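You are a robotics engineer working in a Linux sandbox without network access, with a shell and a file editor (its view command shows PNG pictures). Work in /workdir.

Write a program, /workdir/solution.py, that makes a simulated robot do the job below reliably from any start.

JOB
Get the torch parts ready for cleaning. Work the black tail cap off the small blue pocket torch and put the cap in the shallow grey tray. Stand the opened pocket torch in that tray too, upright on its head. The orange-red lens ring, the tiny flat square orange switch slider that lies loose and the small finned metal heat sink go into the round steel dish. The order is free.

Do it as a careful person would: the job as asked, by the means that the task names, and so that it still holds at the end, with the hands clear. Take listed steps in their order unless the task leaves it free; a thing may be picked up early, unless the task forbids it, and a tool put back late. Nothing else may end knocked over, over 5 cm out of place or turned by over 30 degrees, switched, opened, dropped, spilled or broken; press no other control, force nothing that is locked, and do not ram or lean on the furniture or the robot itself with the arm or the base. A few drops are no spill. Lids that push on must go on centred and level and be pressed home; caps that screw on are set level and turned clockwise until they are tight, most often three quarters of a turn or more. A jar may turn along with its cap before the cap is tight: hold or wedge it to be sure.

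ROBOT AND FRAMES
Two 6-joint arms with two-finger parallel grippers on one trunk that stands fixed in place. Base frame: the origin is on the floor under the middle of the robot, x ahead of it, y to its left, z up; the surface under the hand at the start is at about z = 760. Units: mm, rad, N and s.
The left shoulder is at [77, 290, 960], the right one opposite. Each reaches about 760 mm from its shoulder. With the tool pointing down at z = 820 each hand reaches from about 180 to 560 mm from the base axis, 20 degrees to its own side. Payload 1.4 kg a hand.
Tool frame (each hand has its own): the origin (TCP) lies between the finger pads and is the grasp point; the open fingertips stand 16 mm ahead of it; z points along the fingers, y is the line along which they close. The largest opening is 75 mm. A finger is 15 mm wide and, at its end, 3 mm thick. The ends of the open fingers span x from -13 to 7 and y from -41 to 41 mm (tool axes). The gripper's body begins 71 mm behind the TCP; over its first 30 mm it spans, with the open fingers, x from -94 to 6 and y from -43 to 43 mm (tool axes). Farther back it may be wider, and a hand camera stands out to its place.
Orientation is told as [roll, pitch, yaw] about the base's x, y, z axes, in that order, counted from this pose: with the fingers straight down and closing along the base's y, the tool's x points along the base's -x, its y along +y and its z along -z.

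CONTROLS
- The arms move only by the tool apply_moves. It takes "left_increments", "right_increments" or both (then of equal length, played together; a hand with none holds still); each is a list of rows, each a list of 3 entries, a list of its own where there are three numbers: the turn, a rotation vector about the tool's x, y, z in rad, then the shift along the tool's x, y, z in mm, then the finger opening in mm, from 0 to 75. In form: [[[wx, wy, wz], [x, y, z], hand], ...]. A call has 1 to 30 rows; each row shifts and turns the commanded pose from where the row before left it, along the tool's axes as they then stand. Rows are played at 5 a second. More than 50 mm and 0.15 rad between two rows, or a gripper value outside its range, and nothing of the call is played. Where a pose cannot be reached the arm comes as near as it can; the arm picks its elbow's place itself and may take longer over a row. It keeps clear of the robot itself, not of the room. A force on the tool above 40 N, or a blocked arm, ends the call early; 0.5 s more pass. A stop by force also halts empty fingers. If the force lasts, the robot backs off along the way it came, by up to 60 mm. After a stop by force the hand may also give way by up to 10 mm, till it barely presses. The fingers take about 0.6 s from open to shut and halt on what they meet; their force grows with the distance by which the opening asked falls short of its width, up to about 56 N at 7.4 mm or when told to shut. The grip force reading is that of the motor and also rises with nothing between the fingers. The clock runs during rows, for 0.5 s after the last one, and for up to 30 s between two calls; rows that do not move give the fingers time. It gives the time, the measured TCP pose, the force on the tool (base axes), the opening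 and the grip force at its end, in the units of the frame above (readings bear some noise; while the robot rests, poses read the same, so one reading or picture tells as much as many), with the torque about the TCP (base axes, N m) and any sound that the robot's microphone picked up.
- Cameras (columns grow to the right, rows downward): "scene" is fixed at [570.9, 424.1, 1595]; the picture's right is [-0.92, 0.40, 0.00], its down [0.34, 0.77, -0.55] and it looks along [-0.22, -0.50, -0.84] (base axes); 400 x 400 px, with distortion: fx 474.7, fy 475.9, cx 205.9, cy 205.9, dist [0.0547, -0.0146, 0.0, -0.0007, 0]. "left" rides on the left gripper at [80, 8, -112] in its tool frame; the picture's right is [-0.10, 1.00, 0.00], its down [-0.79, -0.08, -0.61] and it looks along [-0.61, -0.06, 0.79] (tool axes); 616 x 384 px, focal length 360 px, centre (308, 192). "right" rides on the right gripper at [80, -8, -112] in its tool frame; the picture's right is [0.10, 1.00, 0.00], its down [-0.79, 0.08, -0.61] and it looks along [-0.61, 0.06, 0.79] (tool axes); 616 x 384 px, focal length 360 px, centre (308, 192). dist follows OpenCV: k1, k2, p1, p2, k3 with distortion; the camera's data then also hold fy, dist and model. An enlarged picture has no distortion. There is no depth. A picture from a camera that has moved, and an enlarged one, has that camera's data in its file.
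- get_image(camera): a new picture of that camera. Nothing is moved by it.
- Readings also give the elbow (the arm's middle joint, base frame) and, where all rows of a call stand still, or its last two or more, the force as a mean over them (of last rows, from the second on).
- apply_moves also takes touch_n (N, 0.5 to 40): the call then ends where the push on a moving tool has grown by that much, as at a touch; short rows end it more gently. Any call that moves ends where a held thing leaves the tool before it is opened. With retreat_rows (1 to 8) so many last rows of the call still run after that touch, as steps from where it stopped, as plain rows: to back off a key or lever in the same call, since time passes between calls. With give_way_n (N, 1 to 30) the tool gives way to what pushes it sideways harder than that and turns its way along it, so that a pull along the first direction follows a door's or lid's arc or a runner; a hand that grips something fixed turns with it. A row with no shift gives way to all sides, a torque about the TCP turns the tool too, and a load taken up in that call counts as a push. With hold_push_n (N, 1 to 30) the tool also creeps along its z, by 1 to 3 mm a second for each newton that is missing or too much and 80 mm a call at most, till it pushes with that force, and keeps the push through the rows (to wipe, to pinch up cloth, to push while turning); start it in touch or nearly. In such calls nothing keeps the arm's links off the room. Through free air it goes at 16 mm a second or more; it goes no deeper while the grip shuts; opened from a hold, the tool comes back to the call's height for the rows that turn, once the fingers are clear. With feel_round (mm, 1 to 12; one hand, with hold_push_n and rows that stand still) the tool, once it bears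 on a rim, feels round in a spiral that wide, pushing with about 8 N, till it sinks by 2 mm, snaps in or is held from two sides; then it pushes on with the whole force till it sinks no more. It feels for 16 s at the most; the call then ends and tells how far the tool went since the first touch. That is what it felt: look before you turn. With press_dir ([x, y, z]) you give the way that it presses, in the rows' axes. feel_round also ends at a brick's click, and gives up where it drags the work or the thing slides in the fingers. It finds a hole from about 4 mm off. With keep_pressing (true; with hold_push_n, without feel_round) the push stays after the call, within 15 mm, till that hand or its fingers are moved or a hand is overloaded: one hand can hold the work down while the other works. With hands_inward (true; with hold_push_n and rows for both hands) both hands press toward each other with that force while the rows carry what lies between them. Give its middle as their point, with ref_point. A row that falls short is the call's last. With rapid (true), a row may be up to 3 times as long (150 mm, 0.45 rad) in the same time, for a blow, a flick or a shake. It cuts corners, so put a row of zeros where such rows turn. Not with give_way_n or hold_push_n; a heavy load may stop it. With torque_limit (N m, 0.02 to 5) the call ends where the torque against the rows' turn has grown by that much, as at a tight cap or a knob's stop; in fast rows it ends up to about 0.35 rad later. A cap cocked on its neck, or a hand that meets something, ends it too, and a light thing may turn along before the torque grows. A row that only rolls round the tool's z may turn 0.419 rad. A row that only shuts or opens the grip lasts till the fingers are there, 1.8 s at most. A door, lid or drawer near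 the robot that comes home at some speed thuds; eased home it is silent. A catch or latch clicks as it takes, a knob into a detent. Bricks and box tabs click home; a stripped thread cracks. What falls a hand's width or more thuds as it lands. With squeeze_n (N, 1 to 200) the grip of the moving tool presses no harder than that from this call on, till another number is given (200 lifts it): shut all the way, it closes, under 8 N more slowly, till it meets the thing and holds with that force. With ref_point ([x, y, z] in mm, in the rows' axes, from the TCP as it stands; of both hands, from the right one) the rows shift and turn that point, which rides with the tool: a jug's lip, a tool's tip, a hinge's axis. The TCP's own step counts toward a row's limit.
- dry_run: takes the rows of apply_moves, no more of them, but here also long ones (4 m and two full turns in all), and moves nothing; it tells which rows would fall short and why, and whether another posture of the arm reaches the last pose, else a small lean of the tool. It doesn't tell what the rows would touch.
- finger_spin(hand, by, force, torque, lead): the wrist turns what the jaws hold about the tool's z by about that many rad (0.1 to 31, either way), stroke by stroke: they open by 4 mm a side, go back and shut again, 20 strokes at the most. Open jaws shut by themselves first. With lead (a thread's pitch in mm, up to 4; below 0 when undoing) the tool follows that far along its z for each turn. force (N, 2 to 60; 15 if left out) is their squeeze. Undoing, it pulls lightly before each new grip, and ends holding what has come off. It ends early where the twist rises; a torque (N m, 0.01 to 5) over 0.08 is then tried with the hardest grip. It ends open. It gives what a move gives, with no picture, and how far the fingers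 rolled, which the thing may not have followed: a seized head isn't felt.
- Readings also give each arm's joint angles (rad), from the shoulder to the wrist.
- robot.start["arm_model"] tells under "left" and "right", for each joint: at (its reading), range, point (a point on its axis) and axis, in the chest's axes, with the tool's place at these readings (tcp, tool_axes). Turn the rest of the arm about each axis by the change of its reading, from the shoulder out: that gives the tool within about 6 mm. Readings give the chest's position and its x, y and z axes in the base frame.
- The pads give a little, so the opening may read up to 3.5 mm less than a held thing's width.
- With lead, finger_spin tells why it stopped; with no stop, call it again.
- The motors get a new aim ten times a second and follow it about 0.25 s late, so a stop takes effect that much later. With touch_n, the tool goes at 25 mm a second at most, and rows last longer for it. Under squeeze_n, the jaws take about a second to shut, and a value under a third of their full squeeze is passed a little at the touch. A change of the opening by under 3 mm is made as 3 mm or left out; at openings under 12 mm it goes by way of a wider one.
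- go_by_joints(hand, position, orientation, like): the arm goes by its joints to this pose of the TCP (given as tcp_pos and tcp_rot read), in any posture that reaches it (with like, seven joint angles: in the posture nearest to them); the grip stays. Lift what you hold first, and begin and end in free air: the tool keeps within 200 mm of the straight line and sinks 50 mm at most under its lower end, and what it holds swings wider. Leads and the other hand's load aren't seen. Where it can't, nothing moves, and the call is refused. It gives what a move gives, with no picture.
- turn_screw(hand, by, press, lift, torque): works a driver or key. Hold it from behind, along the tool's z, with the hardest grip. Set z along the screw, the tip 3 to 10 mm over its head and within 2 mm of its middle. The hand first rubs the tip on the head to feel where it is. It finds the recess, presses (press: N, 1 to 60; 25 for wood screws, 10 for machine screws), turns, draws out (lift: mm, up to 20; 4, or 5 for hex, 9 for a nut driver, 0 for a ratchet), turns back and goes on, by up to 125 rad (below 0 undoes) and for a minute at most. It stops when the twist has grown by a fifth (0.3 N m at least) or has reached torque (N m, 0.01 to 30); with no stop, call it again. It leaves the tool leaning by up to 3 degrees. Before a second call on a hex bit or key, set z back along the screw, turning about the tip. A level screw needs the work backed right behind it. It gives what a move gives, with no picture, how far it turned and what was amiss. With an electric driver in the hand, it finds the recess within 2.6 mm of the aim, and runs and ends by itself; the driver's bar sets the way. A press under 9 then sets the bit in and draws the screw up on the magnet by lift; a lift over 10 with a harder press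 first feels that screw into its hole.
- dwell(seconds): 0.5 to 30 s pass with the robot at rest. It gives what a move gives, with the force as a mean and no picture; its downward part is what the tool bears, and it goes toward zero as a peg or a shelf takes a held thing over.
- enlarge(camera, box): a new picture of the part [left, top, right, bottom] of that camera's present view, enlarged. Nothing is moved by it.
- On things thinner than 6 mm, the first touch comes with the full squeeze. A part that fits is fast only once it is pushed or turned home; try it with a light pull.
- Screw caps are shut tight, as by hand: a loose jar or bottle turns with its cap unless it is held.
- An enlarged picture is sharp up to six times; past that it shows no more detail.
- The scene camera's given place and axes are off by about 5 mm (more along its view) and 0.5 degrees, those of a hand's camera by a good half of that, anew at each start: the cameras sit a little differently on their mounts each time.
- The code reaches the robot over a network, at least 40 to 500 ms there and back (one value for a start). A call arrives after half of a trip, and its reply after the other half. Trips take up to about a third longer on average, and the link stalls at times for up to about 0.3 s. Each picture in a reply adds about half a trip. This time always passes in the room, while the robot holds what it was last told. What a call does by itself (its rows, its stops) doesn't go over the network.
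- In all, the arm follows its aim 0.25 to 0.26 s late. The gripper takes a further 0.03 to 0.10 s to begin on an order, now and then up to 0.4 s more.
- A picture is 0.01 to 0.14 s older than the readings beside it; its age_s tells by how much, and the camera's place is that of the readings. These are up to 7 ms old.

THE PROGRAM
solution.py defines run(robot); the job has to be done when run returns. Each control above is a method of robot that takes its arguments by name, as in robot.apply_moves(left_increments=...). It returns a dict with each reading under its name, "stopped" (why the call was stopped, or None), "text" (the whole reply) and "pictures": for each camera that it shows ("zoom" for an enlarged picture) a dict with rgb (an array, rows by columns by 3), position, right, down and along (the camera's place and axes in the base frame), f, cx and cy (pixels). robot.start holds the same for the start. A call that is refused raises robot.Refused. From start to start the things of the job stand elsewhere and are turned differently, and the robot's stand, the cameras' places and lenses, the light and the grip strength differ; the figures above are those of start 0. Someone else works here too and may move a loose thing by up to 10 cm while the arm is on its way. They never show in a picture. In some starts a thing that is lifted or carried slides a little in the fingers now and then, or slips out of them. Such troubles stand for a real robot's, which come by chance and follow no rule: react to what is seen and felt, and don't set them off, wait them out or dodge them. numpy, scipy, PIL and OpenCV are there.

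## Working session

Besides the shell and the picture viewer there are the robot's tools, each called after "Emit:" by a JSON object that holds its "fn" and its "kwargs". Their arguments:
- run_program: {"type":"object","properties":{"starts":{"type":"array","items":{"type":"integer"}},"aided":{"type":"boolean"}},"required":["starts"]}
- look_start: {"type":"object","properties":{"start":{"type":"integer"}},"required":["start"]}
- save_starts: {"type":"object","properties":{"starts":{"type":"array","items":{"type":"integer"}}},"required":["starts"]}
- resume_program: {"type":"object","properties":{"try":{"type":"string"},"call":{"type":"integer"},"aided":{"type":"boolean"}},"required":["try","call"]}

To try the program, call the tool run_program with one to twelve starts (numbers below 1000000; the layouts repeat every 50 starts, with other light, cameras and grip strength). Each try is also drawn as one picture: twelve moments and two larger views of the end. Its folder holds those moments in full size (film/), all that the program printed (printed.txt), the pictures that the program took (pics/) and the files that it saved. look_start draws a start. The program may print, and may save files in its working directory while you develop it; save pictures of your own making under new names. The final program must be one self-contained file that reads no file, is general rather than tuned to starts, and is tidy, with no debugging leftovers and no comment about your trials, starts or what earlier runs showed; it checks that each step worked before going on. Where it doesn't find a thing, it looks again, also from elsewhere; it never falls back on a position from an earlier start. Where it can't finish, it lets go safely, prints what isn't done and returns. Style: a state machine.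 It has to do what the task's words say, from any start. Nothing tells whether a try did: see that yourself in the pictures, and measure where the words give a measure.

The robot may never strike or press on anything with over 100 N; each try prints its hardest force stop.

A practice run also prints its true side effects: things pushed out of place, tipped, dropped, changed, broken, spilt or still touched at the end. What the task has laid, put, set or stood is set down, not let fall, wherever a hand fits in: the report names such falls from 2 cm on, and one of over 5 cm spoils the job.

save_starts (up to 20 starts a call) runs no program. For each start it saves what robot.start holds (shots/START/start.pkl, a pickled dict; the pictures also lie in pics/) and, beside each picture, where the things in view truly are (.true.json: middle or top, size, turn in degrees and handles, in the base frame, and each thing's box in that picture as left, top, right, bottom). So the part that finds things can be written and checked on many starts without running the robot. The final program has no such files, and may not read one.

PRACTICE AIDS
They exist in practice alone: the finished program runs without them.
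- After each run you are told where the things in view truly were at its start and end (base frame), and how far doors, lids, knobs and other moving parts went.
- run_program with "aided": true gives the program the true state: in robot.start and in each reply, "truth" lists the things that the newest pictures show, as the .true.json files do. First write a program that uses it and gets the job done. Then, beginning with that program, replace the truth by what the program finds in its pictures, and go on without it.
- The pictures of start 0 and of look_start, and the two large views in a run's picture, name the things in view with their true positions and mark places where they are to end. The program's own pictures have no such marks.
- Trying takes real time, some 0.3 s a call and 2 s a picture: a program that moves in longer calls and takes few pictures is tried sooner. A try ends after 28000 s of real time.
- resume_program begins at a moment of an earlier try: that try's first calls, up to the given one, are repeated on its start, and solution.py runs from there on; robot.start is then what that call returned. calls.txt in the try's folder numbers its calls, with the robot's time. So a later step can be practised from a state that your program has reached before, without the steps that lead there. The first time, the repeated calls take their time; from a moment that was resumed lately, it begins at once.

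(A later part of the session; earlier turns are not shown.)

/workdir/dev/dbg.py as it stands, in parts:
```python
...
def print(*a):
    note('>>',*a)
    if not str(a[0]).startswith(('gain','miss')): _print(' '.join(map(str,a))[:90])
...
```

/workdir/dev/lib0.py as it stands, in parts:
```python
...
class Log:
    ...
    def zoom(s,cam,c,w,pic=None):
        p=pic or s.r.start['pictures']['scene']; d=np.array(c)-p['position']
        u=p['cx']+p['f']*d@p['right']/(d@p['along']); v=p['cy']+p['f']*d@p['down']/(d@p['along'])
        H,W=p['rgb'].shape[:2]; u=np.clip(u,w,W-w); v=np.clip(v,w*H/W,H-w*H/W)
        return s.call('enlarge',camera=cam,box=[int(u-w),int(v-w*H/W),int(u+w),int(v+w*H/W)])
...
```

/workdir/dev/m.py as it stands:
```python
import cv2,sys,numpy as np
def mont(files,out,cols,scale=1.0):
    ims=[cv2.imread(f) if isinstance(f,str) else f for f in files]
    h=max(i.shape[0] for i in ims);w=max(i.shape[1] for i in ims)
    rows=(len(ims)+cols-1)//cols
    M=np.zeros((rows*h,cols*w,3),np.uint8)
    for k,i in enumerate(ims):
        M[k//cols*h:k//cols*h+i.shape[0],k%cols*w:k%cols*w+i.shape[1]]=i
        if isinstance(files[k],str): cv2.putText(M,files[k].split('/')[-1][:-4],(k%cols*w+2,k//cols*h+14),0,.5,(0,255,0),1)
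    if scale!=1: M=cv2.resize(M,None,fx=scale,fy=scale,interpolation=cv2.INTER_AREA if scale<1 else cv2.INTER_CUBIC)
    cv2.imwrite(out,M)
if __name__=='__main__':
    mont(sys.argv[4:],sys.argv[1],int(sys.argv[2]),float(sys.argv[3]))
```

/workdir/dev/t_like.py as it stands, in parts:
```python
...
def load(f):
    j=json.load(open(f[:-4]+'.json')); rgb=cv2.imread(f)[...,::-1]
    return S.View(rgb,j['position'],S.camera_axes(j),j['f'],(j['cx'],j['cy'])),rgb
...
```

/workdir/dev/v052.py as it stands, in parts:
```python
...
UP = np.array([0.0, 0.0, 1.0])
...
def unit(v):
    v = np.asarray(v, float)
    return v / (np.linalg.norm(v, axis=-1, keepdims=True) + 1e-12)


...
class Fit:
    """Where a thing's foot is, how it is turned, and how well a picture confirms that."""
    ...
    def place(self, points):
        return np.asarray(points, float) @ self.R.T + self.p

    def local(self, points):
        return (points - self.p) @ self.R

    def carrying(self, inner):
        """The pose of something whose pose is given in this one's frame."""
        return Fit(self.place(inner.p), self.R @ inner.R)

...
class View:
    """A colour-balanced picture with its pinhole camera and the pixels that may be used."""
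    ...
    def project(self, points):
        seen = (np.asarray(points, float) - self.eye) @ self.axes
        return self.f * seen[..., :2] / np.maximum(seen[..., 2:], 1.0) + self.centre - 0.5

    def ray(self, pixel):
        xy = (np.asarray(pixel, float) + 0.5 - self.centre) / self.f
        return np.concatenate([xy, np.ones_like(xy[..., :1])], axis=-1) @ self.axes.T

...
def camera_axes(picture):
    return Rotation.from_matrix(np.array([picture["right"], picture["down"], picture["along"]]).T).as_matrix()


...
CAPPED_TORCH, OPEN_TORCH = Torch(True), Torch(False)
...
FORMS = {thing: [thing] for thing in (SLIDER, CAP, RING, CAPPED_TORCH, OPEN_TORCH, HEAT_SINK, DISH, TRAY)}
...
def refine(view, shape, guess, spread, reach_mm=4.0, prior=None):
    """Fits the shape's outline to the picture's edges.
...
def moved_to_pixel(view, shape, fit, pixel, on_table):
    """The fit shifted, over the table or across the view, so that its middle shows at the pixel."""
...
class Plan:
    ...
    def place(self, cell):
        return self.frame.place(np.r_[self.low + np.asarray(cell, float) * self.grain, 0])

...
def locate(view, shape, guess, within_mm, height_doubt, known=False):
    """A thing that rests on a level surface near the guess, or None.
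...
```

```bash
cd /workdir/dev; sed -n 1,20p p1_view.py; sed -n 76,83p p1_view.py; sed -n 380,483p p1_view.py; sed -n 565,588p p1_view.py; grep -n "FORMS" -A8 p1_view.py | head -30
```

```text
# ---------------------------------------------------------------- pictures

class View:
    """A colour-balanced picture with its pinhole camera and the pixels that may be used."""

    def __init__(self, rgb, eye, axes, f, centre, usable=None):
        self.eye, self.axes, self.f, self.centre = np.asarray(eye, float), axes, f, np.asarray(centre, float)
        self.usable = np.ones(rgb.shape[:2], bool) if usable is None else usable
        self.rgb = self.balanced(rgb.astype(np.float32))
        r, g, b = cv2.split(cv2.GaussianBlur(self.rgb, (0, 0), 0.8))
        grey = (r + g + b) / 3
        self.channels = {"orange": r - g, "blue": b - r, "dark": -25 * np.log(grey + 15),
                         "any": 50 * np.log(grey + 15)}
        self.grey = grey
        redness, blueness = (r - g) / (r + g + 30), (b - r) / (b + r + 15)
        self.colours = {"orange": (redness > 0.11) & (r - g > 1.2 * (g - b)) & self.usable,
                        "blue": (blueness > 0.2) & (blueness < 0.62) & (b > 1.2 * g) & (g > r) & self.usable,
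                        "dark": (grey < 52) & (blueness < 0.25) & self.usable}

    def balanced(self, rgb):


def camera_axes(picture):
    return Rotation.from_matrix(np.array([picture["right"], picture["down"], picture["along"]]).T).as_matrix()


# ---------------------------------------------------------------- shapes

    return [np.concatenate(column) for column in zip(*found)]


def refine(view, shape, guess, spread, reach_mm=4.0, prior=None):
    """Fits the shape's outline to the picture's edges.

    spread says how far the pose may lie from the prior: along x, y, z (mm), and about them (rad).
    """
    prior = prior or guess
    fit, stiffness = Fit(guess.p, guess.R), np.diag(1 / np.square(spread))
    scale = view.pixels_per_mm(guess.p)
    tolerance = max(1.0, 0.3 * scale)
    for reach in np.geomspace(max(reach_mm * scale, 3), 2 * tolerance + 1, 8):
        offset, strength, shown, jacobian = edge_residuals(view, shape, fit, reach)
        away = np.r_[fit.p - prior.p, turn_vector(fit.R @ prior.R.T)]
        step = np.zeros(6)
        for _ in range(4):
            weight = strength / (1 + ((offset - jacobian @ step) / (0.3 * reach)) ** 2)
            weight *= 30 / len(offset) / (0.12 * reach) ** 2
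            step = np.linalg.solve(jacobian.T * weight @ jacobian + stiffness,
                                   jacobian.T * weight @ offset - stiffness @ away)
        fit = Fit(fit.p + step[:3], turn(step[3:]) @ fit.R)
    offset, strength, shown, _ = edge_residuals(view, shape, fit, 2 * tolerance + 1)
    agreeing = (strength > 0.2) & (np.abs(offset) < 1.3 * tolerance)
    return Fit(fit.p, fit.R, agreeing[shown].sum() / max(shown.sum(), 1), shown.mean())


def painted(view, shape, fit):
    """The pixels where the shape's colour should show."""
    mask = np.zeros(view.usable.shape, np.uint8)
    for points, coloured in shape.patches(fit.local(view.eye)):
        hull = cv2.convexHull(np.int32(np.clip(view.project(fit.place(points)), -4000, 4000) * 8))
        cv2.fillConvexPoly(mask, hull, int(coloured), shift=3)
    return mask > 0


def colour_match(view, shape, fit):
    """Overlap, from 0 to 1, of the shape's colour as expected and as seen in and round it."""
    expected = painted(view, shape, fit) & view.usable
    margin = 2 * int(3 * min(view.pixels_per_mm(fit.p), 10)) + 3
    around = cv2.dilate(expected.astype(np.uint8), np.ones((margin, margin), np.uint8)) > 0
    seen = view.colours[shape.channel] & around
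    return (seen & expected).sum() / max((seen | expected).sum(), 1)


def moved_to_pixel(view, shape, fit, pixel, on_table):
    """The fit shifted, over the table or across the view, so that its middle shows at the pixel."""
    middle = fit.place(shape.middle)
    if on_table:
        place = view.at_height(pixel, middle[2])
    else:
        place = view.eye + unit(view.ray(pixel)) * np.linalg.norm(middle - view.eye)
    return Fit(fit.p + place - middle, fit.R)


def centred_on_colour(view, shape, fit, within_mm, on_table):
    """The fit shifted to where its painted shape covers most of its colour."""
    expected = painted(view, shape, fit)
    rows, columns = np.nonzero(expected)
    if len(rows) < 4:
        return fit
    reach = int(min(within_mm * view.pixels_per_mm(fit.p), 150)) + 1
    evidence = np.pad(np.float32(view.colours[shape.channel]) - np.float32(0.4) * view.usable, reach)
    top, bottom, left, right = rows.min(), rows.max() + 1, columns.min(), columns.max() + 1
    score = cv2.matchTemplate(evidence[top:bottom + 2 * reach, left:right + 2 * reach],
                              np.float32(expected[top:bottom, left:right]), cv2.TM_CCORR)
    shift = np.array(cv2.minMaxLoc(score)[3]) - reach
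    return moved_to_pixel(view, shape, fit, view.project(fit.place(shape.middle)) + shift, on_table)


def find_coloured(view, shape, guess, spread, within_mm, on_table=True):
    """The best fit of a coloured thing near the guess, or None."""
    count, _, stats, middles = cv2.connectedComponentsWithStats(np.uint8(view.colours[shape.channel]))
    seeds = [guess]
    for i in 1 + np.argsort(-stats[1:count, cv2.CC_STAT_AREA])[:40]:
        seed = moved_to_pixel(view, shape, guess, middles[i], on_table)
        if np.linalg.norm(seed.p - guess.p) < within_mm and min(np.linalg.norm(seed.p - s.p) for s in seeds) > 6:
            if 0.15 < stats[i, cv2.CC_STAT_AREA] / max(painted(view, shape, seed).sum(), 1) < 4:
                seeds.append(seed)
    best, best_score = None, 0.0
    for seed in seeds:
        starts = [centred_on_colour(view, shape, Fit(seed.p, seed.R @ turn(UP * yaw)), 20, on_table)
                  for yaw in shape.yaws]
        matches = np.array([colour_match(view, shape, start) for start in starts])
        for start in (starts[i] for i in np.argsort(-matches)[:5] if matches[i] > 0.2):
            fit = refine(view, shape, start, spread, min(5.0, shape.radius / 3))
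            fit = refine(view, shape, fit, spread, min(2.0, shape.radius / 6), start)
            match = colour_match(view, shape, fit)
            plausible = min(match + 0.15, fit.support, fit.shown) > 0.38
            fit.support = (fit.support + match) / 2
            score = fit.support * min(fit.shown + 0.4, 1)
            if plausible and fit.support > 0.46 and score > best_score:
                best, best_score = fit, score
    return best


def find_by_edges(view, shape, guess, spread):
    """The best fit of a thing's outline close to the guess, however little of its colour shows, or None."""
    seeds = [Fit(guess.p + view.axes[:, :2] @ shift, guess.R) for shift in product((-10, 0, 10), repeat=2)]
    fit = best_fit(refine(view, shape, refine(view, shape, seed, spread, 6.0, guess), spread, 2.0, guess)
                   for seed in seeds)
    return fit if min(fit.support, fit.shown) > 0.5 else None


    return Fit(fit.p, fit.R, plan_across(view, shape, fit, 5).match(shape, fit, shape.grain, 0.1)[1])


def locate(view, shape, guess, within_mm, height_doubt, known=False):
    """A thing that rests on a level surface near the guess, or None.

    Of a known thing the yaw is about right already, and a small part in view is enough.
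    """
    if shape.channel != "any":
        spread = [30, 30, height_doubt, 0.008 * height_doubt, 0.008 * height_doubt, 0.5]
        reach = np.linalg.norm(within_mm) * (1.7 if known else 1.0)
        return find_coloured(view, shape, Fit(guess.p, turn(UP * guess.yaw)), spread, reach)
    if not known:
        fit = find_outlined(view, shape, guess, within_mm, shape.yaws, 0.4)
        if flat_distance(fit.p, guess.p) > 30:
            fit = find_outlined(view, shape, fit, 45, shape.yaws, 0.4)
    elif shape is TRAY:
        fit = best_fit(find_outlined(view, shape, Fit(guess.p + UP * z), within_mm,
                                     guess.yaw + deg(np.arange(-10, 11, 2)), 0.1)
                       for z in height_doubt * np.linspace(-3, 3, 5))
    else:
        seeds = find_by_size(view, shape, guess, within_mm, height_doubt)
        fit = best_fit(settled(view, shape, seed) for seed in seeds[:5]) if shape is DISH else seeds[0]
    return fit if fit.support > (0.55 if known and shape is DISH else 0.44) else None
353:FORMS = {thing: [thing] for thing in (SLIDER, CAP, RING, CAPPED_TORCH, OPEN_TORCH, HEAT_SINK, DISH, TRAY)}
354:FORMS[CAP].append(Tipped(CAP, [0, 90, 0], range(0, 180, 20)))
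355:FORMS[CAPPED_TORCH].append(Tipped(CAPPED_TORCH, [0, 94, 0], range(0, 360, 12)))
356:FORMS[OPEN_TORCH].append(Tipped(OPEN_TORCH, [0, 95, 0], range(0, 360, 12)))
357:FORMS[HEAT_SINK] += [Tipped(HEAT_SINK, rotation, range(0, span, 4))
358-                     for rotation, span in (([90, 0, 0], 360), ([0, 90, 0], 360), ([0, 180, 0], 180))]
359-
360-
361-# ---------------------------------------------------------------- fitting shapes to pictures
362-
363-def edge_residuals(view, shape, fit, reach):
364-    """For the shape's outline: how far the picture's edges lie off, how clear they are, and the Jacobian."""
365-    found = []
```

```bash
cd /workdir/dev; cat > t_switch.py <<'E'
# height of the torch's switch along its axis, from hand pictures
import sys,json,numpy as np,cv2
sys.path.insert(0,'/workdir'); from solution import *
import m
d='/workdir/runs/%s/pics/'%sys.argv[1]; ims=[]
for n in sys.argv[2:]:
    f=d+n+'_zoom'; j=json.load(open(f+'.json')); rgb=cv2.imread(f+'.png')[:,:,::-1].copy()
    v=View(rgb,j['position'],camera_axes(j),j['f'],(j['cx'],j['cy']))
    c,_,st,mid=cv2.connectedComponentsWithStats(np.uint8(v.colours['blue'])); k=1+np.argmax(st[1:,4]); best=None
    for form in FORMS[CAPPED_TORCH]:
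        g=moved_to_pixel(v,form,Fit(np.array([500.,0,760])),mid[k],True)
        fit=locate(v,form,g,30,6.0)
        if fit and (best is None or fit.support>best[1].support): best=form,fit
    if best is None: print(n,'no fit'); continue
    T=best[1].carrying(best[0].posture); T=refine(v,CAPPED_TORCH,T,[10,10,10,.2,.2,.2],2.0)
    c,lab,st,mid=cv2.connectedComponentsWithStats(np.uint8(v.colours['orange'])); q=v.project(T.place(UP*45))
    k=min((i for i in range(1,c) if st[i,4]>30),key=lambda i:np.linalg.norm(mid[i]-q))
    pts=T.local(v.eye+unit(v.ray(mid[k]))*np.arange(30,400,.05)[:,None]); r=np.hypot(pts[:,0],pts[:,1])
    i=np.argmax(r<15) if r.min()<15 else np.argmin(r)
    print(n,'support %.2f'%T.support,'switch at %.1f (r %.1f)'%(pts[i,2],r[i]))
E
python3 t_switch.py 052_start197 036 039 042 081 085 088 093 104 154 157 160 167 177 420 423 427 432
```

```text
036 support 0.89 switch at 49.6 (r 15.0)
039 support 0.79 switch at 50.7 (r 15.0)
042 support 0.79 switch at 48.6 (r 15.0)
081 support 0.87 switch at 44.9 (r 15.0)
085 support 0.80 switch at 45.0 (r 15.0)
088 support 0.80 switch at 45.0 (r 15.0)
093 support 0.72 switch at 45.1 (r 15.0)
104 support 0.78 switch at 45.2 (r 15.0)
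154 support 0.92 switch at 46.7 (r 15.0)
157 support 0.79 switch at 46.4 (r 15.0)
160 support 0.82 switch at 46.5 (r 15.0)
167 support 0.71 switch at 46.2 (r 15.0)
177 support 0.72 switch at 45.9 (r 15.0)
420 support 0.92 switch at 48.0 (r 15.0)
423 support 0.84 switch at 47.6 (r 15.0)
427 support 0.85 switch at 47.6 (r 15.0)
432 support 0.67 switch at 47.0 (r 15.0)
```

```bash
cd /workdir/runs; for r in 049_start153 049_start147; do echo == $r; cat $r/printed.txt; python3 - $r <<'E'
import glob,json,sys
L=[]
for f in sorted(glob.glob(sys.argv[1]+'/pics/*zoom.json')):
    j=json.load(open(f))
    if j['position'][2]<1250: L.append(f.split('/')[-1][:3])
print(' '.join(L[2:22]))
open('/tmp/l_'+sys.argv[1],'w').write(' '.join(L[2:20]))
E
python3 ../dev/t_switch.py $r $(cat /tmp/l_$r) 2>&1 | tail -20; done
```

```text
== 049_start153
take: the right arm was stopped: stopped in row 4 (right hand): the held thing left the tool; the commanded pose is now the measured one
021 023 025 048 050 052 059 062 064 069 075 078 080 083 093 099 102 112 114 121
021 support 0.86 switch at 42.0 (r 15.0)
023 support 0.85 switch at 41.8 (r 15.0)
025 support 0.86 switch at 41.6 (r 15.0)
048 support 0.78 switch at 41.8 (r 15.0)
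050 support 0.82 switch at 42.1 (r 15.0)
052 support 0.80 switch at 41.9 (r 15.0)
059 no fit
062 no fit
064 no fit
069 no fit
075 no fit
078 no fit
080 no fit
083 no fit
093 no fit
099 no fit
102 no fit
112 no fit
== 049_start147
take: the right arm was stopped: stopped in row 4 (right hand): the held thing left the tool; the commanded pose is now the measured one
hand_over: the right arm was stopped: stopped in row 16 (right hand): the held thing left the tool; the commanded pose is now the measured one
take: the heat sink is not where it was
search: the lens ring is not to be seen
take: the left arm was stopped: stopped in row 4 (left hand): the held thing left the tool; the commanded pose is now the measured one
search: the lens ring is not to be seen
search: the lens ring is not to be seen
not done: the lens ring is not in the steel dish, or was not seen there
018 020 022 043 045 047 052 085 089 092 098 104 108 120 121 146 149 152 181 185
018 support 0.88 switch at 47.9 (r 15.0)
020 support 0.86 switch at 51.3 (r 15.0)
022 support 0.63 switch at 54.3 (r 15.0)
043 support 0.86 switch at 75.0 (r 16.4)
045 support 0.85 switch at 67.8 (r 22.2)
047 support 0.84 switch at 59.9 (r 19.7)
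052 support 0.87 switch at 57.9 (r 18.7)
Traceback (most recent call last):
  File "/workdir/runs/../dev/t_switch.py", line 9, in <module>
    c,_,st,mid=cv2.connectedComponentsWithStats(np.uint8(v.colours['blue'])); k=1+np.argmax(st[1:,4]); best=None
                                                                                  ~~~~~~~~~^^^^^^^^^^
ValueError: attempt to get argmax of an empty sequence
```

```bash
cd /workdir; md5sum solution.py runs/052_start*/solution.py | awk '{print $1}' | sort | uniq -c; python3 -c "import ast,sys; ast.parse(open('solution.py').read()); import solution; print('ok', callable(solution.run))"; grep -nE "open\(|pickle|imwrite|imread|truth|np\.load|np\.save|TODO|debug|start [0-9]|run [0-9]" solution.py; grep -nE "^(import|from) " solution.py; sed -n 1,14p solution.py; for r in runs/052_start*; do echo "$r: $(tr '\n' ';' < $r/printed.txt | cut -c1-160)"; done
```

```text
     13 bacfafea0408c953f87abade3c6aa3b5
ok True
5:from collections import Counter, defaultdict, namedtuple
6:from itertools import product
8:import cv2
9:import numpy as np
10:from scipy import ndimage
11:from scipy.spatial.transform import Rotation
"""Get the torch parts ready for cleaning.

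Poses are (position, rotation matrix) in the base frame, in mm and rad.
"""
from collections import Counter, defaultdict, namedtuple
from itertools import product

import cv2
import numpy as np
from scipy import ndimage
from scipy.spatial.transform import Rotation

TABLE = 760.0
CRUISE = TABLE + 135.0
runs/052_start176: 
runs/052_start186: take: the heat sink is not where it was;
runs/052_start188: 
runs/052_start189: 
runs/052_start190: take: the lens ring is not where it was;
runs/052_start191: 
runs/052_start192: take: the lens ring is not where it was;
runs/052_start193: 
runs/052_start194: 
runs/052_start195: 
runs/052_start197: take: the right arm was stopped: stopped in row 4 (right hand): the held thing left the tool; the commanded pose is now the measured one;take: the left arm was 
runs/052_start226: 
```

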